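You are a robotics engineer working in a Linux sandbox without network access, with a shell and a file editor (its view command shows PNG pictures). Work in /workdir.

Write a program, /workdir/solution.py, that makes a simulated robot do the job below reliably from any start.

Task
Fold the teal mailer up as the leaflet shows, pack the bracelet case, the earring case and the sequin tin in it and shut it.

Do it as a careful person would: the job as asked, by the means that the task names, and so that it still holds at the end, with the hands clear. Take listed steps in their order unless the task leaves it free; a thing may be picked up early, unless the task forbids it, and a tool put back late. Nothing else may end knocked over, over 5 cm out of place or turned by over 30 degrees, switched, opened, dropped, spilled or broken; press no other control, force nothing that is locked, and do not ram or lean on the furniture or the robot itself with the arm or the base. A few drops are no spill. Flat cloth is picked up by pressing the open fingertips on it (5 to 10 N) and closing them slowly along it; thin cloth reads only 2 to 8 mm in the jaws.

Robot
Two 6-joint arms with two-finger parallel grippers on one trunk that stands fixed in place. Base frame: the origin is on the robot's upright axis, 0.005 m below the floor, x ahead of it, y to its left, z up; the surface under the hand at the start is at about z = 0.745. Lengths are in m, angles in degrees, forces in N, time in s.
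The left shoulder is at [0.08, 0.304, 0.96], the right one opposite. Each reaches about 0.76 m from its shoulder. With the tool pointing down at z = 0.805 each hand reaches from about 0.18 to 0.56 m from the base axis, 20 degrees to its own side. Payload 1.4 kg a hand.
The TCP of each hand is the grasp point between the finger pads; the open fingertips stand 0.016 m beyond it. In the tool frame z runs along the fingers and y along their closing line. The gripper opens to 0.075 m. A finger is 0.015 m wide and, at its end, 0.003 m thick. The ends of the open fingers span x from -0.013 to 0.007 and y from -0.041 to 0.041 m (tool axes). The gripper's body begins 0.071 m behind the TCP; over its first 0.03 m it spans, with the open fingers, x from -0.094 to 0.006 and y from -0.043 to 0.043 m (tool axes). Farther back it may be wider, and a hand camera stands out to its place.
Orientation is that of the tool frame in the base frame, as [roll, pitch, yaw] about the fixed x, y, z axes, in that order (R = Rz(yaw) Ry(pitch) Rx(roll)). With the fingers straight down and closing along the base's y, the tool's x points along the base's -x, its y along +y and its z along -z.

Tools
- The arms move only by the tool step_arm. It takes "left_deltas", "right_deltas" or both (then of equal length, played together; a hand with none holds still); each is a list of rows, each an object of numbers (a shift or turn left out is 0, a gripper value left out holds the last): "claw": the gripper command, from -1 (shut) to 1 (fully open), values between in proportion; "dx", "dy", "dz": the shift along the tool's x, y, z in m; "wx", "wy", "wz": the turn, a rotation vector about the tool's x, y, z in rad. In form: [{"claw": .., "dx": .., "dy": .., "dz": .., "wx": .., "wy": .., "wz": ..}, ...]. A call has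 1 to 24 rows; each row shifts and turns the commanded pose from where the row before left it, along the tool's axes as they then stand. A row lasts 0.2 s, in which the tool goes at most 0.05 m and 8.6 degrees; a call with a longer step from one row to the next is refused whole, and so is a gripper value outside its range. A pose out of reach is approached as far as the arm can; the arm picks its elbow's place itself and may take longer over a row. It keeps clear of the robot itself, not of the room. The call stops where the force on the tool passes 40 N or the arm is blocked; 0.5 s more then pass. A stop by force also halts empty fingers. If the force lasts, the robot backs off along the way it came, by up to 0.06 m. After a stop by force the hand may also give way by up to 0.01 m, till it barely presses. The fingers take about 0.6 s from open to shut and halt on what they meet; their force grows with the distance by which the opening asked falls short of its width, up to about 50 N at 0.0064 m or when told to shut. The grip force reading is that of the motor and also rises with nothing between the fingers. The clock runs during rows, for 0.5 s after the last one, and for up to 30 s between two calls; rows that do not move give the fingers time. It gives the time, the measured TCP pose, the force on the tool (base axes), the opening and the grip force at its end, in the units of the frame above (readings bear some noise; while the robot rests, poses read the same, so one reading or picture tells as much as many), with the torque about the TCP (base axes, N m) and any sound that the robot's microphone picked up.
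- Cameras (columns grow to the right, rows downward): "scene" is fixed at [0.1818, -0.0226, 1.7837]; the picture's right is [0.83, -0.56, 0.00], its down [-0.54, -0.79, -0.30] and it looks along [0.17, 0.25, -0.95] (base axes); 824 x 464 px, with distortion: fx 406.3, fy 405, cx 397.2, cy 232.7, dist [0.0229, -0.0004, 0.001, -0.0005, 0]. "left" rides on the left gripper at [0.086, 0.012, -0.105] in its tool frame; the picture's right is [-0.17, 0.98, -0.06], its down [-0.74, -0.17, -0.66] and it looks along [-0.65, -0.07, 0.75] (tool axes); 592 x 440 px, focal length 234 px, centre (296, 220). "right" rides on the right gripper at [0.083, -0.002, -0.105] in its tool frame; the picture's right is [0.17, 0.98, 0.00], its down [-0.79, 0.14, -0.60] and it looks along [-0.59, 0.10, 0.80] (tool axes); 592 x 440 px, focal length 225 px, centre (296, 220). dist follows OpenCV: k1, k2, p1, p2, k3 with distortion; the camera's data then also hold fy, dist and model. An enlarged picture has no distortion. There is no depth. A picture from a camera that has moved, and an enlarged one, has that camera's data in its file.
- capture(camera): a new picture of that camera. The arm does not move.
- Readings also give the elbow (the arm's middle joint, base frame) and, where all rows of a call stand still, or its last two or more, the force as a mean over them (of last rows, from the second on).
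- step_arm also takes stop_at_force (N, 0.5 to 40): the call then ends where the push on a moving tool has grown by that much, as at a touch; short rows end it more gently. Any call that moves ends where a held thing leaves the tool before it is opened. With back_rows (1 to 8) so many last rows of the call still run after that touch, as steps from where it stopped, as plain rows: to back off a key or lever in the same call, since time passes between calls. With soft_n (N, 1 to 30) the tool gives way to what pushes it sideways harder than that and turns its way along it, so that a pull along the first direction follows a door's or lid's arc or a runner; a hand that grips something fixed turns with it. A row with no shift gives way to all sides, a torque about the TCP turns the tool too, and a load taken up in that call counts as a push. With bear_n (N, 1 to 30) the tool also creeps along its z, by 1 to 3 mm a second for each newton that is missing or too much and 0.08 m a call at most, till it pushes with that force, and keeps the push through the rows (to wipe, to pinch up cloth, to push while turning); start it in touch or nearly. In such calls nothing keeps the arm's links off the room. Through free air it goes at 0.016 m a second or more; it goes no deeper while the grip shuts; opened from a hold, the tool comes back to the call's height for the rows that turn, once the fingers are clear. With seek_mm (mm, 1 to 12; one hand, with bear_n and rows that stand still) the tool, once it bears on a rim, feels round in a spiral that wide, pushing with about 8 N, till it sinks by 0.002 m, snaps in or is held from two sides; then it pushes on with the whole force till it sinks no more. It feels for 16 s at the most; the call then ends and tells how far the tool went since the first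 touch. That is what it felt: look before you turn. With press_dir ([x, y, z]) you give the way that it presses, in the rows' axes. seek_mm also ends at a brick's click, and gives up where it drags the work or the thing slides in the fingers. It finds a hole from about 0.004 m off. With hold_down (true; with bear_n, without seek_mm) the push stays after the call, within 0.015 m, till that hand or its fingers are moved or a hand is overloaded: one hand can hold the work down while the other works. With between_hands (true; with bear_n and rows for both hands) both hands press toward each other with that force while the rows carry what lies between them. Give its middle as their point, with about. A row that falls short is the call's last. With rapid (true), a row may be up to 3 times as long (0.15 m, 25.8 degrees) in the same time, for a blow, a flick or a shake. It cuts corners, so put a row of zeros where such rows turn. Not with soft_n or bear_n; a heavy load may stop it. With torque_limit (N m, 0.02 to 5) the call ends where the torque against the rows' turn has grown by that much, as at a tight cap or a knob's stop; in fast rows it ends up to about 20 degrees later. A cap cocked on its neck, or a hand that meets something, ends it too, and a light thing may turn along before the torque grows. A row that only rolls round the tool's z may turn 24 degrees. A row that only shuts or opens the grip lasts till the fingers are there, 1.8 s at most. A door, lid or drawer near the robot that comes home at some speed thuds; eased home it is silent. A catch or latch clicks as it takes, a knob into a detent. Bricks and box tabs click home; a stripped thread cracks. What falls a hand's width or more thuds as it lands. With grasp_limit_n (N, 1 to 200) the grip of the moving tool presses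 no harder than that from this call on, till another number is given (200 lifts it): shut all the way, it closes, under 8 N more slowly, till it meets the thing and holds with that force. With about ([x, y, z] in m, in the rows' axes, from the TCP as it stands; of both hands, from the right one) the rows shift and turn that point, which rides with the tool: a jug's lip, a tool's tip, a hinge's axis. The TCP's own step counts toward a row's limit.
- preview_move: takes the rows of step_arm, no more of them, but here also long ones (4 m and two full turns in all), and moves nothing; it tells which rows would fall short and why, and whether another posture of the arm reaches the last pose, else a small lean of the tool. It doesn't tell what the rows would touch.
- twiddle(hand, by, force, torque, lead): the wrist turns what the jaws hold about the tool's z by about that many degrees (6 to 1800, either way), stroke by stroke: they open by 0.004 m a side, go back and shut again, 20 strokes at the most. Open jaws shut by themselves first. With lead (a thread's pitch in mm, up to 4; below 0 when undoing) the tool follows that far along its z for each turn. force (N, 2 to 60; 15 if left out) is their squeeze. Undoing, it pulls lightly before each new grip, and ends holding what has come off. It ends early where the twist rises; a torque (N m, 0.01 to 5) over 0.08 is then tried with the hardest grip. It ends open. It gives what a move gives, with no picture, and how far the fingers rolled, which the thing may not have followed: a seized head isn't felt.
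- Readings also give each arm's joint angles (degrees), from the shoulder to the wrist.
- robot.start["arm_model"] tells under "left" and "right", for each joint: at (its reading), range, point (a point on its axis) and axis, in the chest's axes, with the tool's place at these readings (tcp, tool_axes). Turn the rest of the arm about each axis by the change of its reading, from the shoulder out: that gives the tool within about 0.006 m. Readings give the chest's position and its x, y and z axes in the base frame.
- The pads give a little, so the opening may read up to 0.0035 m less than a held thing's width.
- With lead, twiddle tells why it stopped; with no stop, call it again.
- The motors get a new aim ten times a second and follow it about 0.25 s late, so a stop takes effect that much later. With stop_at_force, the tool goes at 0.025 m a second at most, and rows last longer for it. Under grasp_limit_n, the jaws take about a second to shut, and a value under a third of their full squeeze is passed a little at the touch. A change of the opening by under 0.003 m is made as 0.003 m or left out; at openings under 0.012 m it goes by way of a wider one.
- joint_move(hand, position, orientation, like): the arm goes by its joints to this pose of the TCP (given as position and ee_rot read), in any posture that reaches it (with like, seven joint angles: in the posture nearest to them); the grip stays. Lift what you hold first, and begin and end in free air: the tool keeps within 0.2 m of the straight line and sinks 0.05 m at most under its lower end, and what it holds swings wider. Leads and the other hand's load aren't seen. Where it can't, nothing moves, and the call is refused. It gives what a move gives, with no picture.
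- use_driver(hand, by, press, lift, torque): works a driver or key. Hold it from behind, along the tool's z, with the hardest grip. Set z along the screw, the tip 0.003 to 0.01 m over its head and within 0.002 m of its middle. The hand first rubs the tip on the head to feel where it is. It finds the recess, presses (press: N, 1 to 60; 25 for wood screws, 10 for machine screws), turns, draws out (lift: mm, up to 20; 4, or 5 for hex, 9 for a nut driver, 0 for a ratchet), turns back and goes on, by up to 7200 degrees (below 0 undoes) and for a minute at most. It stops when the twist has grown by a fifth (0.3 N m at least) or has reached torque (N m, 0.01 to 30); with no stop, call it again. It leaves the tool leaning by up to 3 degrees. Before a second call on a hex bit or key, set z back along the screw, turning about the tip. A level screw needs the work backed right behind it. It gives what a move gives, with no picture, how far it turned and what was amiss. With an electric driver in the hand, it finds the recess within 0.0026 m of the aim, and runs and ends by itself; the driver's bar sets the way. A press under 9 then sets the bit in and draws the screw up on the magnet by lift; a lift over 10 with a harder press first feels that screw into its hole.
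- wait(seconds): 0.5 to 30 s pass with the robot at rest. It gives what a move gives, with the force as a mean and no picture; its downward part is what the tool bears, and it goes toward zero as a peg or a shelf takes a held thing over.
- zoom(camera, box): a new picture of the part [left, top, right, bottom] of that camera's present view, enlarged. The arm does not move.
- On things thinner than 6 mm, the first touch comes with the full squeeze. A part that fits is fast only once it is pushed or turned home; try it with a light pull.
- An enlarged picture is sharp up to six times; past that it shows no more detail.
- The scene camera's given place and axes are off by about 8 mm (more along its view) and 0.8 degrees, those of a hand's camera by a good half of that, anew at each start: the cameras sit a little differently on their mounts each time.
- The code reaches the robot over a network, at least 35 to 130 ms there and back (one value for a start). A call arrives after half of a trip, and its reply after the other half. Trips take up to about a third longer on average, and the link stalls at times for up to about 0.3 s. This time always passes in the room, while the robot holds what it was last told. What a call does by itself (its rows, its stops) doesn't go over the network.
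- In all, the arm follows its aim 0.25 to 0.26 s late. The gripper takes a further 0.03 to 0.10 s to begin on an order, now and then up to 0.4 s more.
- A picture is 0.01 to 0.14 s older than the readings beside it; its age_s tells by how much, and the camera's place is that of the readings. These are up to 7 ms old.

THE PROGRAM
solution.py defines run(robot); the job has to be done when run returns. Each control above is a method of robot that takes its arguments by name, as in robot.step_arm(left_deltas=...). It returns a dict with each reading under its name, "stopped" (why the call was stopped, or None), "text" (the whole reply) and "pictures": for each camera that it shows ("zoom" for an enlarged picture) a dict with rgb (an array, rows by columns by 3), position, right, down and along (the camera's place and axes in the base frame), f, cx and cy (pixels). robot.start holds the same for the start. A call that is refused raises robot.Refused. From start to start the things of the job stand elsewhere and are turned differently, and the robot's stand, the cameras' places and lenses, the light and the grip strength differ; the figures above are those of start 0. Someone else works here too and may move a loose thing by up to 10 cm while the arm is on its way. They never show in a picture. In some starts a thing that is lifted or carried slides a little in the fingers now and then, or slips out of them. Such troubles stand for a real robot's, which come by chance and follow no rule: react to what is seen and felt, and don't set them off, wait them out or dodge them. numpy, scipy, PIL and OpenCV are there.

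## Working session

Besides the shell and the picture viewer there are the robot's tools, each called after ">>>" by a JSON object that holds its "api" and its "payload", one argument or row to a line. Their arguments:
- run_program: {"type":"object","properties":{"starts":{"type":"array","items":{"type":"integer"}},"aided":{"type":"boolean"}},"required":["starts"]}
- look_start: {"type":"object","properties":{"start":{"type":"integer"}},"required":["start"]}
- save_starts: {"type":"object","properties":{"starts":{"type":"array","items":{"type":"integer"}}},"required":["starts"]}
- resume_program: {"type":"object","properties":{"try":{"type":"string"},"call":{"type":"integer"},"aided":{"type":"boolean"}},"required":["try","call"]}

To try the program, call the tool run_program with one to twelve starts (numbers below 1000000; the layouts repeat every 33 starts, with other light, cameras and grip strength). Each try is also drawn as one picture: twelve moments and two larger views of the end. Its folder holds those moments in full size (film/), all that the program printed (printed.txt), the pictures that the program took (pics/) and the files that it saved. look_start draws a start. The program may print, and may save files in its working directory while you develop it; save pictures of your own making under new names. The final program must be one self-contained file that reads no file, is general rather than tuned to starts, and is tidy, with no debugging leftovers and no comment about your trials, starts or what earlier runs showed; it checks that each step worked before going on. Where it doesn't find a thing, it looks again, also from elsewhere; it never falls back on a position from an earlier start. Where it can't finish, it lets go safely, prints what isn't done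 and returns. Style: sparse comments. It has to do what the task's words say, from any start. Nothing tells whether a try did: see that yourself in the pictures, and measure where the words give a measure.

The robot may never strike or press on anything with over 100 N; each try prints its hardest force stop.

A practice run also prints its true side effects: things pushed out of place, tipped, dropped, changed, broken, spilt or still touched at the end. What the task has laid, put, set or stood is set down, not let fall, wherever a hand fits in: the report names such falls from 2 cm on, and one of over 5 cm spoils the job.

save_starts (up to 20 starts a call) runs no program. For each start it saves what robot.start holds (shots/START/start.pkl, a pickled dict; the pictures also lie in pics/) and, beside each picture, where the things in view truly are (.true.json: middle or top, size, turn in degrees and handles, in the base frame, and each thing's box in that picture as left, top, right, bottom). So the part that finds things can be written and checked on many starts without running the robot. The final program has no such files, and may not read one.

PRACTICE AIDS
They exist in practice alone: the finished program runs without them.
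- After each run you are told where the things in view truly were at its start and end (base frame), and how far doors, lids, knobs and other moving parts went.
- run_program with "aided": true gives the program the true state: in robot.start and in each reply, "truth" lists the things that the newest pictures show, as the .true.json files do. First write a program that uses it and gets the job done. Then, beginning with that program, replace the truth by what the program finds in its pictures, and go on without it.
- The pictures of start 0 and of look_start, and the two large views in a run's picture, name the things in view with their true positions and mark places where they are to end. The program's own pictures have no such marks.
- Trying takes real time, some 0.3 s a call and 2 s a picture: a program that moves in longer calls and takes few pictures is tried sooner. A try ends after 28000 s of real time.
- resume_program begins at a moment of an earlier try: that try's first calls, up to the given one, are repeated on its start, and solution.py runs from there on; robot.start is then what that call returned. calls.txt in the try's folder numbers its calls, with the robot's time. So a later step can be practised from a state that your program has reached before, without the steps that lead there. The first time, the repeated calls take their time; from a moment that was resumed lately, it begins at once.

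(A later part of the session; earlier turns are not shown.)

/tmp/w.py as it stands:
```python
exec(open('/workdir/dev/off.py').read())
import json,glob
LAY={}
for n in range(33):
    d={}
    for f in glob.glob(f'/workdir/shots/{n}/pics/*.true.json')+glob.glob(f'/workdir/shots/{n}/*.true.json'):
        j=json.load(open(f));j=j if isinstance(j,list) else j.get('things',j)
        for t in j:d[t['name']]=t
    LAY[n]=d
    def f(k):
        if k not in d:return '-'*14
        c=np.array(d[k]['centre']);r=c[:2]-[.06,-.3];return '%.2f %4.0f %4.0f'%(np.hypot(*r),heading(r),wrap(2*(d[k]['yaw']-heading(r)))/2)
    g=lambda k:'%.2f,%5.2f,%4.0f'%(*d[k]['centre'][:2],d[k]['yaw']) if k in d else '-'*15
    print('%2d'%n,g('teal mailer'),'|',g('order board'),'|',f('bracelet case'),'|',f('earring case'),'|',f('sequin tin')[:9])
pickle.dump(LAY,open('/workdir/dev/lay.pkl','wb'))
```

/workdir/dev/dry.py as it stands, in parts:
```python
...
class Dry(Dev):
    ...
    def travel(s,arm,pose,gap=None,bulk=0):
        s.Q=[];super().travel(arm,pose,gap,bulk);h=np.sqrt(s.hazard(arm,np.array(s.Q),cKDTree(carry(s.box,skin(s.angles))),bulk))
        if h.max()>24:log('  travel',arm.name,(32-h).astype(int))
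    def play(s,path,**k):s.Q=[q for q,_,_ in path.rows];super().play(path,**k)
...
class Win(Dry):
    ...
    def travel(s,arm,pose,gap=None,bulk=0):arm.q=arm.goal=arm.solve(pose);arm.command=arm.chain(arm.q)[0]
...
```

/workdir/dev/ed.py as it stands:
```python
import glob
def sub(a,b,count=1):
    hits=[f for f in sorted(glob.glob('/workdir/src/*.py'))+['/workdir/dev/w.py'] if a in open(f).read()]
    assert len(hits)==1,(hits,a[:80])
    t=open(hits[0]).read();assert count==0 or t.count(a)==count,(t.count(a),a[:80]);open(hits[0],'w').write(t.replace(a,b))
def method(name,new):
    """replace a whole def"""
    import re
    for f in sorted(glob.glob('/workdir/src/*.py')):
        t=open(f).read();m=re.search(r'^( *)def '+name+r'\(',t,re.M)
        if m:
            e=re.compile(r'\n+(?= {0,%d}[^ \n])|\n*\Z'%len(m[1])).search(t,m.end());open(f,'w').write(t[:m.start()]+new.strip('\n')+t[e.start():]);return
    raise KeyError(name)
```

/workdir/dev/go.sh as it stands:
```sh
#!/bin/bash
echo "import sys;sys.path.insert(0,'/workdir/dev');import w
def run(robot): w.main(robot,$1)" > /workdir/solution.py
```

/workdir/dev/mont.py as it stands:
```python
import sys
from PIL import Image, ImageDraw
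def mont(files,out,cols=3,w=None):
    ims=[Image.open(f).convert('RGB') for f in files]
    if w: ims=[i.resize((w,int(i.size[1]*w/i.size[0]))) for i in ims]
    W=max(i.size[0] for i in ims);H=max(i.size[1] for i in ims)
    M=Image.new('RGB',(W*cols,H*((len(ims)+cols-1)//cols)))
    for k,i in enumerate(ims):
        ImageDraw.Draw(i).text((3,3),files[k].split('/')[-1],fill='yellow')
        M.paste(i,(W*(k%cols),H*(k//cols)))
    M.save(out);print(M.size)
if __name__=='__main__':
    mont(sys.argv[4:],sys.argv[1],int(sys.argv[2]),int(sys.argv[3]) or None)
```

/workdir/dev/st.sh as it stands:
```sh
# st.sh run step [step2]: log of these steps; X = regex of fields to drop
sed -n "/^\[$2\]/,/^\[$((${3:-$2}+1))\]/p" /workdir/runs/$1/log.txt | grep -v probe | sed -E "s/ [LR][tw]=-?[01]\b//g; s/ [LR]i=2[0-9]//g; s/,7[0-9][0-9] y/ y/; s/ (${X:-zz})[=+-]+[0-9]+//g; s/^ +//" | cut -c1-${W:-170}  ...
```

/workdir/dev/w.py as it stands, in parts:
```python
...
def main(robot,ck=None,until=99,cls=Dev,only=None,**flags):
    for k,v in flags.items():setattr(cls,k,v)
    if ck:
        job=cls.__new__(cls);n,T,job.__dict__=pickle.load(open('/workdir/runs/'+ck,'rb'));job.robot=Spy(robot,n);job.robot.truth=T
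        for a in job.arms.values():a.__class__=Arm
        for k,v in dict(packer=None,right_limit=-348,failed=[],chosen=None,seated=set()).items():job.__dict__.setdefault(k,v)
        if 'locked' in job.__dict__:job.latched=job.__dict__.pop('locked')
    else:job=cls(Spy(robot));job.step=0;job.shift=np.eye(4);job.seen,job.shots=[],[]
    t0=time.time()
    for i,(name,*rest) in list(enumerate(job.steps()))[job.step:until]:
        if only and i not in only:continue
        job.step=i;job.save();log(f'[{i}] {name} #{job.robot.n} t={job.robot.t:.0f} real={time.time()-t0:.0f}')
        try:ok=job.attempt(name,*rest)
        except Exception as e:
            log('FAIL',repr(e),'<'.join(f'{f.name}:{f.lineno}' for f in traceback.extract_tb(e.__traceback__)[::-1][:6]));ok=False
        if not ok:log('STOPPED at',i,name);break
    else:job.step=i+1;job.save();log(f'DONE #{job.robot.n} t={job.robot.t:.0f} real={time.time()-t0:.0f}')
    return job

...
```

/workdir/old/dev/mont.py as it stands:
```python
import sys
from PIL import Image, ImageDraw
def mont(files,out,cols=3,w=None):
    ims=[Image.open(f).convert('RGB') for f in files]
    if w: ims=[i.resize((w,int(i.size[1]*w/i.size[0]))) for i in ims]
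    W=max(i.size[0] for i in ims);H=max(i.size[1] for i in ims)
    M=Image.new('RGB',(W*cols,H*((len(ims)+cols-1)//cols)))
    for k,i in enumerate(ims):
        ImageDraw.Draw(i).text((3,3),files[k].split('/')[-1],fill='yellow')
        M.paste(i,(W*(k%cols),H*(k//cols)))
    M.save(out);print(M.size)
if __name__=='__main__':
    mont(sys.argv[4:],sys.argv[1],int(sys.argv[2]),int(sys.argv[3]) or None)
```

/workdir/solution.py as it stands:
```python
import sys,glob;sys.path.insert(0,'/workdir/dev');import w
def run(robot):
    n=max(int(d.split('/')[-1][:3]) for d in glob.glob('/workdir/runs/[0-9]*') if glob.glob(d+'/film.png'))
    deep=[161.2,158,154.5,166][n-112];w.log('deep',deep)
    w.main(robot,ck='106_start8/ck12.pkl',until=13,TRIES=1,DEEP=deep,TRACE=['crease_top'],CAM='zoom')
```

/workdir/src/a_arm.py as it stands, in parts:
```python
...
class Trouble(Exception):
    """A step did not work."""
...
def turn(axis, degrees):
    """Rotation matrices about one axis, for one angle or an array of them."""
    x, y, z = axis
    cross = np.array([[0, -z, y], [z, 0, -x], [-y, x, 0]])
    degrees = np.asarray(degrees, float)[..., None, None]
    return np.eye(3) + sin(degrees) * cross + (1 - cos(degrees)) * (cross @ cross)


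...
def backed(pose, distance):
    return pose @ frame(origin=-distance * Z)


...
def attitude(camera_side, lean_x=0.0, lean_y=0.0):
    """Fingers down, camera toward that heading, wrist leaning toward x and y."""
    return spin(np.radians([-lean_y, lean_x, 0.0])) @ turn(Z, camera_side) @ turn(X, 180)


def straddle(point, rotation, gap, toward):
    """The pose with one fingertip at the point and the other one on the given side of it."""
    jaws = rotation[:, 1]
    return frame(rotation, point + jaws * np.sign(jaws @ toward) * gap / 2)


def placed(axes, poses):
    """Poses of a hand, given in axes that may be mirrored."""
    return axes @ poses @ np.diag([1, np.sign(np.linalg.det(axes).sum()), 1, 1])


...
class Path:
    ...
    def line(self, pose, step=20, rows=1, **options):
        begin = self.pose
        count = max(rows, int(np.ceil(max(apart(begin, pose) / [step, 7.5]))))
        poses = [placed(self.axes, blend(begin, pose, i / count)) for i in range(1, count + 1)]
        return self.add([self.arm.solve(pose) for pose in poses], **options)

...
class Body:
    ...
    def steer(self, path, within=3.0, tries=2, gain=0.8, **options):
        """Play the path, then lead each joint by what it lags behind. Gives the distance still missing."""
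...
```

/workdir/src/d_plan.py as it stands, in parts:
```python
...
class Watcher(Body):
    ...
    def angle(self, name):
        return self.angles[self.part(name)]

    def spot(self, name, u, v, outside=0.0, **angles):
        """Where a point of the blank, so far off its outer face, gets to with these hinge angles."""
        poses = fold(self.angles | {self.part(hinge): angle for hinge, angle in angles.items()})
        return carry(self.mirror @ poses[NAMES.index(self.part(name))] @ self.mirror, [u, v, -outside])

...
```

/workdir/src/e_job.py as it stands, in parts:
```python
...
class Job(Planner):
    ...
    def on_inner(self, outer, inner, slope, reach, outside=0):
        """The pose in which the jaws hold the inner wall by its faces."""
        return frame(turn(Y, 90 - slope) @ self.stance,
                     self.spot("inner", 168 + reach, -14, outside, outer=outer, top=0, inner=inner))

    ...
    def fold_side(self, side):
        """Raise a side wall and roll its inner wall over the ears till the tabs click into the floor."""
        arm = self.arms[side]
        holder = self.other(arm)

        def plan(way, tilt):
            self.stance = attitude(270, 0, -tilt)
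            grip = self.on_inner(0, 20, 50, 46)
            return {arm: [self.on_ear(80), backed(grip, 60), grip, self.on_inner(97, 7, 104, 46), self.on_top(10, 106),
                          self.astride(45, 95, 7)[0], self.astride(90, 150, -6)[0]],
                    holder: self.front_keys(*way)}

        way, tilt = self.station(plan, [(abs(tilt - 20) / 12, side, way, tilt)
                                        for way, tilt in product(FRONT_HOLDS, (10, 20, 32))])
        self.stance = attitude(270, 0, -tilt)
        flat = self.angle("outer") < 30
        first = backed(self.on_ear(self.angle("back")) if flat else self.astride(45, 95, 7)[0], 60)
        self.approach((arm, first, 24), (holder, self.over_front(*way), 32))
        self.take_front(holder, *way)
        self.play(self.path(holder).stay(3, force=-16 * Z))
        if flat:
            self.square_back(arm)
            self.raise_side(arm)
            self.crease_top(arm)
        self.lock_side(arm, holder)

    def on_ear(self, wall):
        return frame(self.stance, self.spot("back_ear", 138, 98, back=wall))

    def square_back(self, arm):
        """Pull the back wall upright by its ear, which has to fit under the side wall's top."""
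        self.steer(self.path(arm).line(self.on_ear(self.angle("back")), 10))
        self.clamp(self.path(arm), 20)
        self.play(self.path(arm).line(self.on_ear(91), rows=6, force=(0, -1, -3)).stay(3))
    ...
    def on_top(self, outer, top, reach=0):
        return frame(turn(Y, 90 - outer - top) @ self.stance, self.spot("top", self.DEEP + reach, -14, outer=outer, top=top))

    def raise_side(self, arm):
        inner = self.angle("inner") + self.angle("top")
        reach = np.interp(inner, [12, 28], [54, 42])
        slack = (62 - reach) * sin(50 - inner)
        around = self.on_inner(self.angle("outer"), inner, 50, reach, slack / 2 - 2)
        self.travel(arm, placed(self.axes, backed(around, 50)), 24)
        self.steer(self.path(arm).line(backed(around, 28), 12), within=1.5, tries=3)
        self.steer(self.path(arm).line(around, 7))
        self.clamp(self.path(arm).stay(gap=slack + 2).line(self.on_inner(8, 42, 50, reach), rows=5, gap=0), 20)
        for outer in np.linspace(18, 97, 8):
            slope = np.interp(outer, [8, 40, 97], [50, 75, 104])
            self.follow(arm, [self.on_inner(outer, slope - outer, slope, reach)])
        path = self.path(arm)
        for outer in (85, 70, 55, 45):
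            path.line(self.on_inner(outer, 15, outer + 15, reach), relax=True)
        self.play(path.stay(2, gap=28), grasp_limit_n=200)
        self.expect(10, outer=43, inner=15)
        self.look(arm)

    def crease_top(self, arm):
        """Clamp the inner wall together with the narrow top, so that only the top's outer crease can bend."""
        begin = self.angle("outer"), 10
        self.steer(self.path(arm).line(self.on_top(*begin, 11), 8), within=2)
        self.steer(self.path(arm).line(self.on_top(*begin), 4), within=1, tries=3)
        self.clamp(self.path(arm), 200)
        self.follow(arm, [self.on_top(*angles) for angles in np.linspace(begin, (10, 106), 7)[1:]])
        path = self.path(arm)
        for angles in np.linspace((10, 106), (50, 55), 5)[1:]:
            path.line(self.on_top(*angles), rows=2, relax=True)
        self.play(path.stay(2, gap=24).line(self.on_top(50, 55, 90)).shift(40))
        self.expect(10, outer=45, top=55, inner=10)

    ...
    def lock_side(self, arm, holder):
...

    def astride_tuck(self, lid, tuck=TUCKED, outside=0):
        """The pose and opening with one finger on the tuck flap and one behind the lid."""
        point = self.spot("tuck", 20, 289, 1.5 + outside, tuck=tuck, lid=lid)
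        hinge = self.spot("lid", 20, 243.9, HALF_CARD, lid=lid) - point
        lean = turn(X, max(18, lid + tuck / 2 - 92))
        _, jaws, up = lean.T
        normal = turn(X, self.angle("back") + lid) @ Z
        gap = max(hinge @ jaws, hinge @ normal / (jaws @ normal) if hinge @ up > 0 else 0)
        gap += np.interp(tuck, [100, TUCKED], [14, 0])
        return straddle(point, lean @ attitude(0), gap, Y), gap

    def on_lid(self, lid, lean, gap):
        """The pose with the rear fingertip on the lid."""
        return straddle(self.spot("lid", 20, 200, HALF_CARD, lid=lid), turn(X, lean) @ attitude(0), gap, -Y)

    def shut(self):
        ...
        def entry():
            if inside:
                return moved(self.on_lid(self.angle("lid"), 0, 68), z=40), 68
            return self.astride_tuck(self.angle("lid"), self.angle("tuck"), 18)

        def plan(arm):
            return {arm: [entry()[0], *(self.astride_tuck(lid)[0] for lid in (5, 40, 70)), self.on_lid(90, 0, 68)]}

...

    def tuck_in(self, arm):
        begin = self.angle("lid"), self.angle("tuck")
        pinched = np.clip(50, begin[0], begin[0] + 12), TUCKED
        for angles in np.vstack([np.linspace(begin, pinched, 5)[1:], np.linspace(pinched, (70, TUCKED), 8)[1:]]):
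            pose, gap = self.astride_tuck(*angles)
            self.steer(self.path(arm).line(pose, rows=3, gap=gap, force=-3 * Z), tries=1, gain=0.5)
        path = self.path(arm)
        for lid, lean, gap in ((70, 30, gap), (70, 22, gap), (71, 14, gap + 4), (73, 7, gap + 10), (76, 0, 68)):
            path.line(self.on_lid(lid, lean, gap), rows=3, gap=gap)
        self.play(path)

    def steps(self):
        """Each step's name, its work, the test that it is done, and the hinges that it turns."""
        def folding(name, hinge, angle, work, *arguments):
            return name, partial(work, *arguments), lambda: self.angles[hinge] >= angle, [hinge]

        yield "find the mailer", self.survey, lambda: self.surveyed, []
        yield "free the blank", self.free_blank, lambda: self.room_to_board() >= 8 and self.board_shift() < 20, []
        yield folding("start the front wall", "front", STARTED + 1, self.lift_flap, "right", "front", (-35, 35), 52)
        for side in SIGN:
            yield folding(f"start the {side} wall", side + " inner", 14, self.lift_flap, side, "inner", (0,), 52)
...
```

>>> {"api": "resume_program", "payload": {
  "try": "106_start8",
  "call": 427,
  "aided": true
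}}

```text
start 8: the program ran to its end; ended at 928 s after 89 calls; force stops 0; side effects: none; picture: runs/114_start8/film.png
truly, at the start (base frame, m): teal mailer middle [0.342, 0.377, 0.739], turned -92.0 degrees; bracelet case middle [0.446, -0.093, 0.755], turned 143.0 degrees; teal mailer inside top [0.346, 0.377, 0.74], turned -92.0 degrees; earring case middle [0.344, -0.093, 0.755], turned -27.0 degrees; sequin tin middle [0.272, -0.1, 0.755], turned -167.0 degrees; teal mailer right outer wall middle [0.339, 0.247, 0.739], turned to 0.0 degrees (shut 90.0, open 0.0); teal mailer right wall top middle [0.338, 0.212, 0.739], turned to 0.0 degrees (shut 90.0, open 0.0); teal mailer right back ear middle [0.431, 0.252, 0.739], turned to 0.0 degrees (shut 90.0, open 0.0); teal mailer back wall middle [0.435, 0.374, 0.739], turned to -0.0 degrees (shut 90.0, open 0.0); teal mailer right front ear middle [0.247, 0.257, 0.739], turned to -0.0 degrees (shut 90.0, open 0.0); order board middle [0.366, -0.101, 0.742], turned -84.0 degrees; teal mailer front wall middle [0.25, 0.379, 0.739], turned to 0.0 degrees (shut 90.0, open 0.0); teal mailer right inner wall middle [0.337, 0.178, 0.739], turned to 0.0 degrees (shut 90.0, open 0.0); teal mailer right lid wing middle [0.525, 0.261, 0.739], turned to 0.0 degrees (shut 90.0, open 0.0); teal mailer lid middle [0.527, 0.372, 0.739], turned to 0.0 degrees (shut 90.0, open 0.0); teal mailer left outer wall middle [0.346, 0.507, 0.739], turned to 0.0 degrees (shut 90.0, open 0.0)
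truly, at the end (base frame, m): teal mailer middle [0.395, 0.176, 0.739], turned -55.0 degrees; bracelet case middle [0.446, -0.093, 0.755], turned 143.0 degrees; teal mailer inside top [0.398, 0.178, 0.74], turned -55.0 degrees; earring case middle [0.344, -0.093, 0.755], turned -27.0 degrees; sequin tin middle [0.272, -0.1, 0.755], turned -167.0 degrees; teal mailer left lid wing middle [0.394, 0.31, 0.861], turned to 1.1 degrees (shut 90.0, open 0.0); teal mailer left inner wall middle [0.282, 0.337, 0.751], turned to 21.9 degrees (shut 90.0, open 0.0); order board middle [0.366, -0.101, 0.742], turned -84.0 degrees; teal mailer left wall top middle [0.3, 0.311, 0.739], turned to 0.6 degrees (shut 90.0, open 0.0); teal mailer left back ear middle [0.367, 0.277, 0.77], turned to 81.7 degrees (shut 90.0, open 0.0); teal mailer tuck flap middle [0.466, 0.226, 0.946], turned to 19.2 degrees (shut 90.0, open 0.0); teal mailer left outer wall middle [0.32, 0.282, 0.739], turned to 0.0 degrees (shut 90.0, open 0.0); teal mailer lid middle [0.458, 0.22, 0.86], turned to -10.7 degrees (shut 90.0, open 0.0); teal mailer left front ear middle [0.309, 0.236, 0.77], turned to 82.5 degrees (shut 90.0, open 0.0); teal mailer back wall middle [0.446, 0.212, 0.77], turned to 88.0 degrees (shut 90.0, open 0.0)
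truly, parts that move: teal mailer right outer wall turns from 90 (shut) to 0 (open) degrees: 0 at the start, 0 to 90.4 on the way, 89.6 at the end; teal mailer right wall top turns from 90 (shut) to 0 (open) degrees: 0 at the start, -1.4 to 90.7 on the way, 78.9 at the end; teal mailer right back ear turns from 90 (shut) to 0 (open) degrees: 0 at the start, 0 to 90.1 on the way, 89.5 at the end; teal mailer back wall turns from 90 (shut) to 0 (open) degrees: -0 at the start, -0 to 88 on the way, 88 at the end; teal mailer right front ear turns from 90 (shut) to 0 (open) degrees: -0 at the start, -0 to 90 on the way, 89.5 at the end; teal mailer front wall turns from 90 (shut) to 0 (open) degrees: 0 at the start, 0 to 89.8 on the way, 87.6 at the end; teal mailer right inner wall turns from 90 (shut) to 0 (open) degrees: 0 at the start, 0 to 112.8 on the way, 100.3 at the end; teal mailer right lid wing turns from 90 (shut) to 0 (open) degrees: 0 at the start, 0 to 0.4 on the way, 0.4 at the end
```

>>> {"api": "resume_program", "payload": {
  "try": "106_start8",
  "call": 427,
  "aided": true
}}

```text
start 8: the program ran to its end; ended at 927 s after 90 calls; force stops 0; side effects: none; picture: runs/115_start8/film.png
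truly, at the start (base frame, m): teal mailer middle [0.342, 0.377, 0.739], turned -92.0 degrees; bracelet case middle [0.446, -0.093, 0.755], turned 143.0 degrees; teal mailer inside top [0.346, 0.377, 0.74], turned -92.0 degrees; earring case middle [0.344, -0.093, 0.755], turned -27.0 degrees; sequin tin middle [0.272, -0.1, 0.755], turned -167.0 degrees; teal mailer right outer wall middle [0.339, 0.247, 0.739], turned to 0.0 degrees (shut 90.0, open 0.0); teal mailer right wall top middle [0.338, 0.212, 0.739], turned to 0.0 degrees (shut 90.0, open 0.0); teal mailer right back ear middle [0.431, 0.252, 0.739], turned to 0.0 degrees (shut 90.0, open 0.0); teal mailer back wall middle [0.435, 0.374, 0.739], turned to -0.0 degrees (shut 90.0, open 0.0); teal mailer right front ear middle [0.247, 0.257, 0.739], turned to -0.0 degrees (shut 90.0, open 0.0); order board middle [0.366, -0.101, 0.742], turned -84.0 degrees; teal mailer front wall middle [0.25, 0.379, 0.739], turned to 0.0 degrees (shut 90.0, open 0.0); teal mailer right inner wall middle [0.337, 0.178, 0.739], turned to 0.0 degrees (shut 90.0, open 0.0); teal mailer right lid wing middle [0.525, 0.261, 0.739], turned to 0.0 degrees (shut 90.0, open 0.0); teal mailer lid middle [0.527, 0.372, 0.739], turned to 0.0 degrees (shut 90.0, open 0.0); teal mailer left outer wall middle [0.346, 0.507, 0.739], turned to 0.0 degrees (shut 90.0, open 0.0)
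truly, at the end (base frame, m): teal mailer middle [0.401, 0.172, 0.739], turned -57.0 degrees; bracelet case middle [0.446, -0.093, 0.755], turned 143.0 degrees; teal mailer inside top [0.404, 0.174, 0.74], turned -57.0 degrees; earring case middle [0.344, -0.093, 0.755], turned -27.0 degrees; sequin tin middle [0.272, -0.1, 0.755], turned -167.0 degrees; teal mailer left lid wing middle [0.404, 0.306, 0.861], turned to 1.1 degrees (shut 90.0, open 0.0); teal mailer left inner wall middle [0.292, 0.336, 0.751], turned to 22.0 degrees (shut 90.0, open 0.0); order board middle [0.366, -0.101, 0.742], turned -84.0 degrees; teal mailer left wall top middle [0.31, 0.309, 0.739], turned to 0.6 degrees (shut 90.0, open 0.0); teal mailer left back ear middle [0.376, 0.274, 0.77], turned to 81.7 degrees (shut 90.0, open 0.0); teal mailer left outer wall middle [0.329, 0.28, 0.739], turned to 0.2 degrees (shut 90.0, open 0.0); teal mailer tuck flap middle [0.474, 0.22, 0.946], turned to 19.2 degrees (shut 90.0, open 0.0); teal mailer left front ear middle [0.317, 0.234, 0.77], turned to 82.5 degrees (shut 90.0, open 0.0); teal mailer lid middle [0.465, 0.214, 0.86], turned to -10.8 degrees (shut 90.0, open 0.0); teal mailer back wall middle [0.453, 0.206, 0.77], turned to 87.9 degrees (shut 90.0, open 0.0)
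truly, parts that move: teal mailer right outer wall turns from 90 (shut) to 0 (open) degrees: 0 at the start, 0 to 90.4 on the way, 89.6 at the end; teal mailer right wall top turns from 90 (shut) to 0 (open) degrees: 0 at the start, -1.4 to 103.6 on the way, 79.6 at the end; teal mailer right back ear turns from 90 (shut) to 0 (open) degrees: 0 at the start, 0 to 90.1 on the way, 89.5 at the end; teal mailer back wall turns from 90 (shut) to 0 (open) degrees: -0 at the start, -0 to 87.9 on the way, 87.9 at the end; teal mailer right front ear turns from 90 (shut) to 0 (open) degrees: -0 at the start, -0 to 90 on the way, 89.5 at the end; teal mailer front wall turns from 90 (shut) to 0 (open) degrees: 0 at the start, 0 to 89.8 on the way, 87.4 at the end; teal mailer right inner wall turns from 90 (shut) to 0 (open) degrees: 0 at the start, 0 to 111.6 on the way, 99.6 at the end; teal mailer right lid wing turns from 90 (shut) to 0 (open) degrees: 0 at the start, 0 to 0.4 on the way, 0.4 at the end
```

```bash
cd /workdir && for r in 113 114 115; do head -1 runs/${r}_start8/log.txt;  X='[LR][bf]e|L|T|F|B|Lt|Li' N=40 bash dev/st.sh ${r}_start8 12 | tail -n +8 | sed 's/crease_top r//'; done
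```

```text
deep 161.2
~471  [158 -20  53] lag [ 3 -2  2] g28 F [0 3 1] 422,186 y-56 Ri=16 Ro=43
~473  [154 -19  50] lag [-1 -1 -1] g28 F [ 0 -1 -1] 422,186 y-56 Ri=16 Ro=43
~475  [149 -16  43] lag [1 1 0] g28 F [0 1 2] 422,186 y-56 Ri=16 Ro=43
~477  [149 -17  43] lag [0 0 0] g28 F [0 2 1] 422,186 y-56 Ri=16 Ro=43
~479 clamp r [148 -17  42] lag [ 0  0 -1] g2 F [2 3 1] 422,186 y-56 Ri=10 Ro=42
~481  [149 -18  42] lag [-3  0  4] g2 F [ 0  3 -2] 423,186 y-56 Ri=10 Ro=41 Rt=11
~483  [152 -18  38] lag [-3  0  5] g2 F [1 0 0] 423,186 y-56 Ri=12 Ro=36 Rt=25
~485  [157 -19  30] lag [-1  0  2] g2 F [-1 -8  2] 423,186 y-56 Ri=13 Ro=27 Rt=45
~487  [160 -19  21] lag [ 0  0 -1] g2 F [ 0 -8  4] 423,186 y-56 Ri=13 Ro=18 Rt=65
~489  [162 -19  16] lag [ 0  0 -1] g2 F [ 0 -7  2] 423,186 y-56 Ri=13 Ro=12 Rt=81
~491  [161 -19  12] lag [-2  0  1] g2 F [ 1 -6  2] 423,186 y-56 t1 Ri=13 Ro=7 Rt=96
~493  [160 -20 134] lag [ 2 -1 -1] g24 F [-2  9  0] 423,186 y-56 Ri=18 Ro=33 Rt=49
#496 423,186 y-56 Ri=18 Ro=32 Rt=49 |604,0.93 e3,-3,-0 Rt+13 Ri-12
#511 !! heard: click, click
#516 395,179 y-52 Ri=98 Ro=90 Rt=81 |622,0.85 e1,-4,-0
DONE #516 t=927 real=270
deep 158
~471  [156 -22  49] lag [ 2 -4  1] g28 F [-2 -5  1] 419,185 y-56 Ri=16 Ro=42
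~473  [153 -17  49] lag [0 0 0] g28 F [ 1 -4  0] 419,185 y-56 Ri=16 Ro=42
~475  [148 -17  39] lag [ 1  0 -1] g28 F [0 0 2] 419,185 y-56 Ri=16 Ro=42
~477  [147 -17  40] lag [0 0 0] g28 F [2 4 0] 419,185 y-56 Ri=16 Ro=42
~479 clamp r [146 -19  38] lag [-1 -2 -2] g2 F [2 3 1] 419,185 y-56 Ri=5 Ro=41 Rt=6
~481  [144 -18  41] lag [-6  0  6] g2 F [-1 -5  0] 420,185 y-56 Ri=5 Ro=44 Rt=12
~483  [151 -18  35] lag [-4  1  5] g2 F [-1 -3  2] 420,186 y-56 Ri=5 Ro=36 Rt=32
~485  [158 -18  28] lag [-1  0  3] g2 F [-1 -2  2] 420,186 y-56 Ri=5 Ro=28 Rt=52
~487  [159 -19  21] lag [-2  0  2] g2 F [ 0 -9  5] 420,186 y-56 Ri=6 Ro=21 Rt=69
~489  [161 -19  17] lag [-3  0  4] g2 F [-1 -7  6] 420,186 y-56 t1 Ri=8 Ro=17 Rt=81
~491  [162 -20  15] lag [-4  3  7] g2 F [  1 -10   8] 420,187 y-55 Ri=13 Ro=13 Rt=91
~493  [161 -22 132] lag [ 1 -1  0] g24 F [-3 11  1] 420,186 y-55 Ri=15 Ro=39 Rt=46
#496 420,186 y-55 Ri=15 Ro=38 Rt=46 |615,0.93 e2,-4,-1 Rt+11 Ri-12
#511 !! heard: click, click
#516 395,176 y-55 Ri=100 Ro=90 Rt=79 |634,0.86 e2,-4,-0
DONE #516 t=928 real=266
deep 154.5
~471  [152 -19  46] lag [ 2 -2  1] g28 F [0 1 2] 421,185 y-56 Ri=16 Ro=43
~473  [151 -18  46] lag [ 0 -1  0] g28 F [ 0 -5  0] 421,185 y-56 Ri=16 Ro=43
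~475  [145 -17  36] lag [ 1  0 -1] g28 F [ 1 -1  1] 421,185 y-56 Ri=16 Ro=43
~477  [144 -17  35] lag [ 0  0 -2] g28 F [ 2  8 -2] 421,185 y-56 Ri=18 Ro=41
~479  [143 -18  37] lag [-1 -2  0] g28 F [ 1 -1 -2] 421,185 y-56 Ri=18 Ro=41
~481 clamp r [143 -16  41] lag [-1  1  4] g2 F [-1 -5  2] 421,185 y-56 Ri=2 Ro=46 Rt=5
~483  [141 -18  42] lag [-8  1 10] g2 F [1 2 3] 421,186 y-55 Ri=2 Ro=48 Rt=10
~485  [147 -19  37] lag [-6  1 11] g2 F [0 2 2] 421,186 y-55 Ri=2 Ro=40 Rt=30
~487  [158 -19  24] lag [0 1 3] g2 F [-1  1  4] 421,186 y-55 Ri=1 Ro=26 Rt=59
~489  [160 -20  15] lag [-1  0  0] g2 F [ 0 -7  5] 421,186 y-55 Ro=16 Rt=80
~491  [162 -19  12] lag [-2  1  2] g2 F [-1 -2  4] 421,186 y-55 Ri=2 Ro=12 Rt=93
~493  [162 -19   9] lag [-5  1  4] g2 F [-2 -3  6] 421,186 y-55 Ri=5 Ro=8 Rt=104
~495  [161 -22 128] lag [ 1 -2  0] g24 F [-2 10  1] 421,186 y-55 Ri=12 Ro=34 Rt=54
#498 421,186 y-55 Ri=12 Ro=33 Rt=54 |599,0.92 e4,-3,-0 Rt+8 Ri-6
#512 !! heard: click, click
#517 401,172 y-57 Ri=100 Ro=90 Rt=80 |667,0.85 e2,-4,-0
DONE #517 t=927 real=283
```

```bash
cd /workdir
python3 - <<'P'
import sys;sys.path.insert(0,'/workdir/dev')
from ed import *
sub('self.spot("top", self.DEEP + reach, -14','self.spot("top", 159 + reach, -14')
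sub("self.on_top(*begin, 11), 8)","self.on_top(*begin, 13), 8)")
sub('''        flat = self.angle("outer") < 30
        first = backed(self.on_ear''','''        flat = self.angle("outer") < 25
        first = backed(self.on_ear''')
sub('''            self.raise_side(arm)
            self.crease_top(arm)
        self.lock_side(arm, holder)
''','''            self.raise_side(arm)
            self.crease_top(arm)
        elif self.bend < 50:
            self.travel(arm, placed(self.axes, self.on_top(self.angle("outer"), self.bend - 5, 100)), 28)
            self.crease_top(arm)
        self.lock_side(arm, holder)

    @property
    def bend(self):
        return self.angle("top") + self.angle("inner")
''')
sub('''        inner = self.angle("inner") + self.angle("top")
        reach = np.interp(inner, [12, 28], [54, 42])
        slack = (62 - reach) * sin(50 - inner)
        around = self.on_inner(self.angle("outer"), inner, 50''','''        reach = np.interp(self.bend, [12, 28], [54, 42])
        slack = (62 - reach) * sin(max(50 - self.bend, 0))
        around = self.on_inner(self.angle("outer"), self.bend, 50''')
sub('''begin = self.angle("outer"), 10
''','''begin = self.angle("outer"), self.bend - 5
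''')
method('astride_tuck','''
    def astride_tuck(self, lid, tuck=TUCKED, outside=0, behind=0):
        """The pose and opening with one finger on the tuck flap and one behind the lid."""
        point = self.spot("tuck", 20, 289, 1.5 + outside, tuck=tuck, lid=lid)
        hinge = self.spot("lid", 20, 243.9, HALF_CARD, lid=lid) - point
        lean = turn(X, np.interp(lid + tuck, [85, 112, 125, 145, 168, 188], [18, 8, 8, 18, 18, 38]))
        _, jaws, up = lean.T
        normal = turn(X, self.angle("back") + lid) @ Z
        gap = behind + max(hinge @ jaws, hinge @ normal / (jaws @ normal) if hinge @ up > 0 else 0)
        return straddle(point, lean @ attitude(0), min(gap, OPEN), Y), min(gap, OPEN)
''')
sub('''self.astride_tuck(self.angle("lid"), self.angle("tuck"), 18)''','''self.astride_tuck(self.angle("lid"), self.angle("tuck"), 18, 14)''')
sub("for lid in (5, 40, 70))","for lid in (0, 40, 70))")
method('tuck_in','''
    def tuck_in(self, arm):
        def go(lid, tuck=TUCKED, behind=0, tries=1):
            pose, gap = self.astride_tuck(lid, tuck, 0, behind)
            if self.steer(self.path(arm).line(pose, rows=3, gap=gap, force=-3 * Z), 2.5, tries, gain=0.5) > 16 > lid / 2:
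                raise Trouble("a finger is caught on the lid's crease")
            return gap

        begin = self.angle("lid"), self.angle("tuck")
        pinched = np.clip(50, begin[0], begin[0] + 10)
        for angles in np.linspace(begin, (pinched, TUCKED), 5)[1:-1]:
            go(*angles, behind=14)
        go(pinched, behind=12, tries=3)
        for lid in np.linspace(pinched, 70, 8):
            gap = go(lid)
        path = self.path(arm)
        for lid, lean, gap in ((70, 30, gap), (70, 22, gap), (71, 14, gap + 4), (73, 7, gap + 10), (76, 0, 68)):
            path.line(self.on_lid(lid, lean, gap), rows=3, gap=gap)
        self.play(path)
''')
sub('''        if 'locked' in job.__dict__''','''        if int(ck[:3])<111 and job.step>=14:job.step+=2
        if 'locked' in job.__dict__''')
P
bash dev/go.sh "ck='106_start6/ck20.pkl',TRIES=1,TRACE=['shut'],CAM='zoom own'"
```

```text
(no output)
```

>>> {"api": "resume_program", "payload": {
  "try": "106_start6",
  "call": 760,
  "aided": true
}}

```text
start 6: the program ran to its end; ended at 1406 s after 60 calls; force stops 0; side effects: none; picture: runs/116_start6/film.png
truly, at the start (base frame, m): teal mailer middle [0.407, 0.087, 0.748], turned -100.0 degrees; bracelet case middle [0.309, -0.118, 0.765], turned 21.0 degrees; teal mailer inside top [0.411, 0.086, 0.749], turned -100.0 degrees; earring case middle [0.408, -0.137, 0.765], turned -26.0 degrees; sequin tin middle [0.497, -0.183, 0.765], turned -108.0 degrees; teal mailer front wall middle [0.316, 0.104, 0.748], turned to 0.0 degrees (shut 90.0, open 0.0); order board middle [0.384, -0.146, 0.752], turned 69.0 degrees; teal mailer right front ear middle [0.295, -0.017, 0.748], turned to -0.0 degrees (shut 90.0, open 0.0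); teal mailer right inner wall middle [0.371, -0.109, 0.748], turned to -0.0 degrees (shut 90.0, open 0.0); teal mailer right wall top middle [0.377, -0.075, 0.748], turned to -0.0 degrees (shut 90.0, open 0.0); teal mailer left front ear middle [0.339, 0.224, 0.748], turned to -0.0 degrees (shut 90.0, open 0.0); teal mailer right outer wall middle [0.384, -0.041, 0.748], turned to 0.0 degrees (shut 90.0, open 0.0); teal mailer left outer wall middle [0.431, 0.215, 0.748], turned to -0.0 degrees (shut 90.0, open 0.0); teal mailer right back ear middle [0.475, -0.05, 0.748], turned to 0.0 degrees (shut 90.0, open 0.0); teal mailer left wall top middle [0.437, 0.249, 0.748], turned to -0.0 degrees (shut 90.0, open 0.0); teal mailer back wall middle [0.499, 0.07, 0.748], turned to 0.0 degrees (shut 90.0, open 0.0)
truly, at the end (base frame, m): teal mailer middle [0.44, 0.061, 0.748], turned -79.0 degrees; order board middle [0.376, -0.139, 0.751], turned 71.0 degrees; teal mailer right wall top middle [0.459, -0.032, 0.812], turned to 72.6 degrees (shut 90.0, open 0.0); teal mailer right front ear middle [0.425, -0.039, 0.778], turned to 89.6 degrees (shut 90.0, open 0.0); teal mailer right outer wall middle [0.459, -0.035, 0.78], turned to 89.8 degrees (shut 90.0, open 0.0); polishing cloth middle [0.538, 0.767, 0.764], its own corners [[0.591, 0.843, 0.747], [0.539, 0.851, 0.754], [0.515, 0.673, 0.747], [0.621, 0.753, 0.759]], 29% lying open; teal mailer right inner wall middle [0.458, -0.028, 0.782], turned to 106.5 degrees (shut 90.0, open 0.0); teal mailer right lid wing middle [0.457, -0.023, 0.785], turned to 93.5 degrees (shut 90.0, open 0.0); teal mailer front wall middle [0.379, 0.049, 0.779], turned to 89.2 degrees (shut 90.0, open 0.0); teal mailer tuck flap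 middle [0.382, 0.05, 0.778], turned to 88.6 degrees (shut 90.0, open 0.0); teal mailer lid middle [0.44, 0.061, 0.809], turned to 91.0 degrees (shut 90.0, open 0.0)
truly, parts that move: teal mailer front wall turns from 90 (shut) to 0 (open) degrees: 0 at the start, 0 to 89.5 on the way, 89.2 at the end; teal mailer right front ear turns from 90 (shut) to 0 (open) degrees: -0 at the start, -0 to 89.6 on the way, 89.6 at the end; teal mailer right inner wall turns from 90 (shut) to 0 (open) degrees: -0 at the start, -0 to 106.5 on the way, 106.5 at the end; teal mailer right wall top turns from 90 (shut) to 0 (open) degrees: -0 at the start, -0 to 72.6 on the way, 72.6 at the end; teal mailer left front ear turns from 90 (shut) to 0 (open) degrees: -0 at the start, -0 to 89.5 on the way, 89.5 at the end; teal mailer right outer wall turns from 90 (shut) to 0 (open) degrees: 0 at the start, 0 to 89.8 on the way, 89.8 at the end; teal mailer left outer wall turns from 90 (shut) to 0 (open) degrees: -0 at the start, -0 to 89.6 on the way, 89.6 at the end; teal mailer right back ear turns from 90 (shut) to 0 (open) degrees: 0 at the start, 0 to 0 on the way, 0 at the end
```

```bash
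cd /workdir && X='[LR][bf]e|[LR][otiw]|F' N=40 bash dev/st.sh 116_start6 22; ls shots/4/pics; python3 dev/mont.py dev/a.png 2 700 shots/4/pics/000_scene.png shots/10/pics/000_scene.png shots/14/pics/000_scene.png shots/25/pics/000_scene.png
```

```text
[22] shut the lid #760 t=0 real=0
station 3 l l
#763 434,62 y-79 B=90 L=-10 T=61 |610,0.90 e3,3,0
~766 shut l [ 20  74 227] lag [ 3  1 -1] g25 F [ 3 -2 -1] 434,62 y-79 B=90 L=-10 T=61
~769 shut l [ 18  72 227] lag [ 1 -1  0] g25 F [ 5 -4 -2] 434,62 y-79 B=90 L=-10 T=61
~772 go l [ 17  61 199] lag [ 0 -1 -8] g49 F [-6  5  5] 434,62 y-79 B=90 L=-6 T=84
~775 go l [ 17  57 192] lag [ 0  0 -3] g57 F [-5  3  4] 434,62 y-79 B=90 L=-4 T=91
~778 go l [ 18  55 182] lag [2 0 3] g60 F [ 3 -3  1] 434,62 y-79 B=90 L=-1 T=98
~781 go l [ 19  53 170] lag [2 1 6] g56 F [ 7 -8  0] 434,62 y-79 B=90 T=111
~784 go l [ 17  52 166] lag [ 1 -1  2] g56 F [-3  3  5] 434,62 y-79 B=90 L=1 T=115
~787 go l [ 16  45 161] lag [-1 -2 -2] g44 F [-4  5  5] 434,62 y-79 B=90 L=2 T=121
~790 go l [ 17  27 156] lag [ 0 -2  0] g41 F [-5  5  4] 434,62 y-79 B=91 L=10 T=119
~793 go l [ 17  15 150] lag [1 1 2] g41 F [-4  2  4] 434,62 y-79 B=91 L=15 T=120
~796 go l [ 17   7 140] lag [0 5 6] g41 F [-2  2  5] 434,62 y-79 B=91 L=22 T=123
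~799 go l [ 16  -1 124] lag [0 5 4] g44 F [-5  3  4] 434,62 y-79 B=91 L=30 T=127
~802 go l [ 16 -14 107] lag [-1  0  3] g46 F [-3  3  5] 435,62 y-79 B=91 L=43 T=123
~805 go l [ 17 -24  87] lag [ 0 -4 -4] g46 F [ 1 -1  3] 435,62 y-79 B=91 L=60 T=122
~808 go l [ 18 -29  70] lag [ 0 -3 -5] g47 F [-1  0  5] 439,61 y-79 B=91 L=73 T=119
~811 tuck_in l [ 16 -37  85] lag [-3  9  1] g68 F [ 4 -2  3] 440,61 y-79 B=91 L=68 T=103
~814 shut l [ 15 -45  58] lag [-3  5 -8] g68 F [3 0 8] 440,61 y-79 B=91 L=91 T=89
~817 shut l [ 21 -44 148] lag [ 6  1 -1] g68 F [-1 -1 -3] 440,61 y-79 B=91 L=91 T=89
#820 440,61 y-79 B=91 L=91 T=89 |958,0.88 e1,1,0 T+6
DONE #820 t=1406 real=80
000_left.json
000_left.png
000_left.true.json
000_right.json
000_right.png
000_right.true.json
000_scene.json
000_scene.png
000_scene.true.json
(1400, 788)
```

View /workdir/dev/a.png

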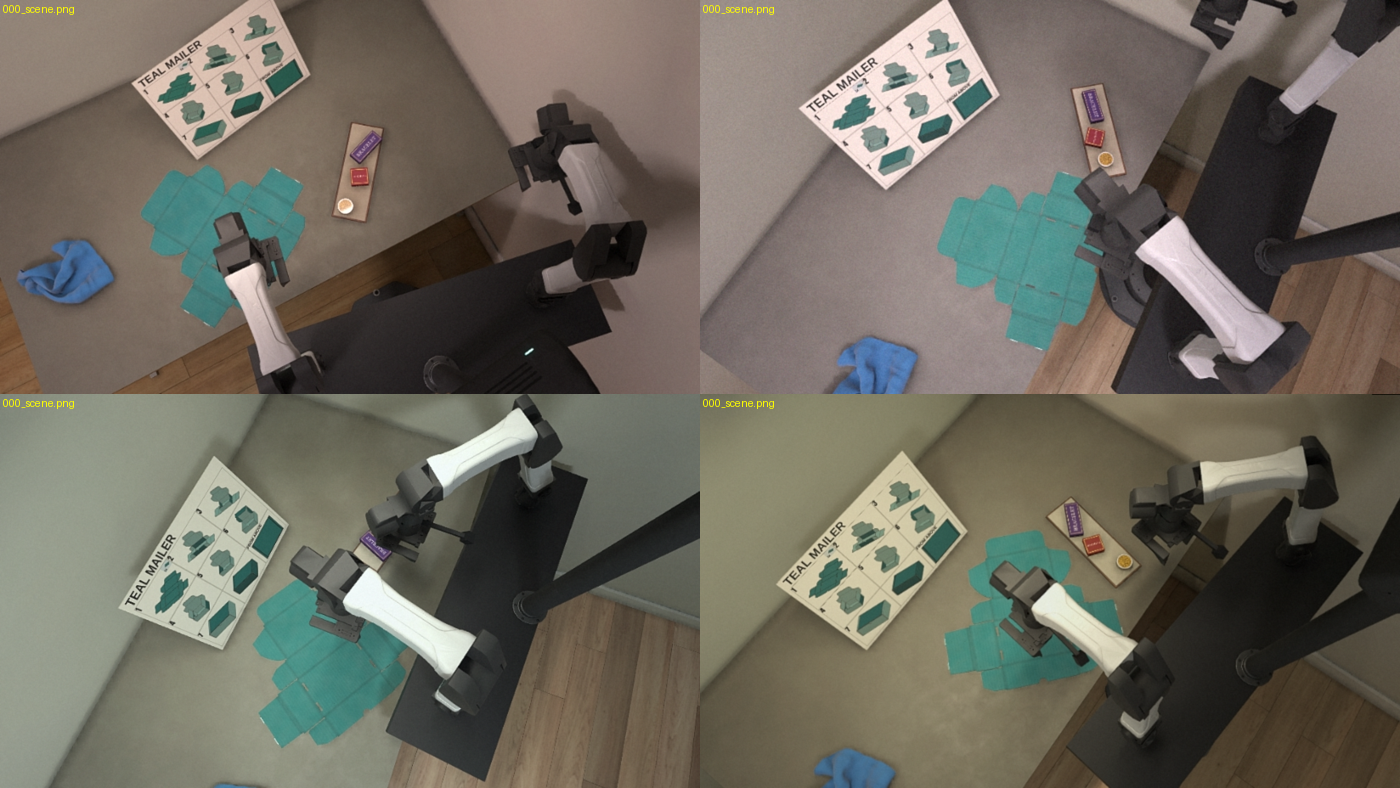

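```bash
cd /workdir && cat dev/why.py; cat dev/all.sh; X='[LR][bf]e|[LR][otiw]|L|T' N=40 bash dev/st.sh 106_start4 7 8 | cut -c1-150; cat /tmp/drya/log.txt | tail -32 | cut -c1-150
```

```text
"""why.py run step lookno: costs of each variant at the place believed after that look, and a map of the best cost"""
exec(open('/workdir/dev/vt.py').read().split("if __name__")[0])
import w
r,step,n=sys.argv[1],int(sys.argv[2]),int(sys.argv[3])
_,T,S=pickle.load(open(f'runs/{r}/ck{step:02d}.pkl','rb'));S['latched']=S.pop('locked',S.get('latched'))
class K(Job):
    def station(s,plan,variants,home=HOME,**k):
        s.failed=[];print('at',place_of(s.box),'edge',s.room.edge,'board',place_of(s.board))
        def show(B):
          for extra,s.side,*A in variants:
            P={a:placed(s.mirror,np.array(k)) for a,k in plan(*A).items()};o=''
            for a,p in P.items():
                e=a.ease(B@p,22*(p[:,2,3:]<3));i=e.argmin();q=a.inverse(B@p[i]);m=np.minimum(q-a.limits[:,0],a.limits[:,1]-q);o+=f' {a.name[0]}{e[i]:.0f}@{i}'+(f'j{m.argmin()}' if m.min()<=e[i]+.01 else 'body')
            c=s.strain(P,B[None])[0]
            if c<2000:print(s.side[0],'crowd %d strain %d risk %d'%(s.crowding(B[None])[0],c,s.risk(P,B[None])[0]),o)
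        show(s.box);*ways,fm=s.haulage(home[2]);c,i,p=s.rate(plan,variants,home,*ways);print('best',c,i,p);show(level(*p,s.box[2,3]))
        for yaw in map(float,sys.argv[4:]):
            print('yaw',yaw,'y=',*range(80,400,30))
            for x in range(340,520,20):print(x,*['%3d'%min(999,s.rate(plan,variants,home,np.array([[x,y,yaw]]))[0]) for y in range(80,400,30)])
        sys.exit()
J=K.__new__(K);J.__dict__=S
if n:J.box,J.angles,J.doubt=load(f'{r}:{n}')['prior']
list(J.steps())[step][1]()
cd /workdir; bash dev/dd.sh "range(0,33,2)" "range(1,33,2)" | grep . | sed -E 's/\[0\] box \[[^]]*\]//; s/  +/ /g' | sort -k2 -n > /tmp/all.txt
[7] raise the front wall #245 t=432 real=517
station 610>17 R458,248,-30
#248 385,276 y13 B=89 F=24 |535,0.94 e2,1,-0
#256 465,244 y-32 B=83 F=25 |602,0.92 e3,5,-0
station 338>13 L445,258,-30
#260 465,244 y-32 B=83 F=25 |529,0.91 e0,-4,-0
#269 457,260 y-27 B=81 F=27 |547,0.94 e-2,-5,-1
station 238>14 L364,303,-34
#272 457,260 y-27 B=81 F=27 |478,0.96 e-3,-4,-1
#281 387,307 y-34 B=81 F=25 |534,0.93 e-0,-5,0
station 341>14 L468,239,-31
#284 387,307 y-34 B=81 F=25 |511,0.93 e-2,-3,0
#293 489,239 y-33 B=81 F=28 |542,0.96 e-1,-4,-1
station 337>10 L461,248,-31
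#296 489,239 y-33 B=81 F=28 |574,0.92 e-0,-3,-0
#305 481,253 y-34 B=80 F=26 |594,0.92 e-0,-5,-1
station 336>11 L436,260,-32
#308 481,253 y-34 B=80 F=26 |585,0.93 e-0,-3,-0
#317 457,259 y-36 B=80 F=26 |596,0.92 e-0,-5,0
station 336>10 L364,302,-33
#320 457,259 y-36 B=80 F=26 |545,0.97 e-2,-3,0
#329 389,305 y-35 B=80 F=26 |551,0.94 e-0,-6,-0
station 342>17 L470,237,-33
#332 389,305 y-35 B=80 F=26 |529,0.94 e-1,-4,-0
#341 489,238 y-35 B=80 F=29 |551,0.96 e-0,-4,0
station 336 r r,38
crowd,strain,risk [  0 332   0]  r: ease-8@[3] l:
#348 489,238 y-35 B=80 F=29 |629,0.96 e1,-1,0
#374 494,243 y-33 B=80 F=84 |818,0.95 e2,-1,0
[8] turn the right back ear in #374 t=662 real=859
station 460>28 L342,289,-102
#378 494,243 y-33 B=80 F=84 |388,0.86 e-0,-3,0
#388 356,283 y-105 B=78 F=84 |427,0.96 e3,-1,0
station 26 r 50,0
crowd,strain,risk [ 0  1 24]  r: room1@[1, 11] l:
#394 356,283 y-105 |660,0.97 e-1,-1,0
#416 355,283 y-105 B=78 F=84 |1007,0.98 e-2,1,0
[9] turn the right front ear in #416 t=747 real=976
=== start 4
[0] find the mailer #2 t=0 real=0
  box [431 388 -49]
[1] free the blank #2 t=0 real=1
[2] start the front wall #2 t=0 real=1
  station 8 r l,-90,-35,38
  travel right [-12  10  31]
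[3] start the left wall #9 t=0 real=4
  station 0 l l,-90,0,52
[4] start the right wall #15 t=0 real=4
  station 361>4 L383,388,-49
  station 0 r l,-90,0,52
[5] start the tuck flap #27 t=0 real=9
  station 362>5 L375,273,-13
  station 1 r l,90,25,38
[6] raise the back wall #39 t=0 real=13
  station 2950>5 R389,263,13
  station 4 l l
[7] raise the front wall #93 t=0 real=17
  station 1139>20 R375,289,-13
  station 574>23 L357,280,-31
  station 49>23 L480,235,-31
  station 26>12 L363,299,-31
  station 12 l r,50
[8] turn the right back ear in #155 t=0 real=41
  station 9337>21 L405,218,-139
  station 10 r 50,0
FAIL Trouble('the right hand cannot reach [302.0, 119.0, 811.0]') solve:253<line:324<shift:327<push_back_ear:327<fold_ear:308<attempt:817
STOPPED at 8 turn the right back ear in
```

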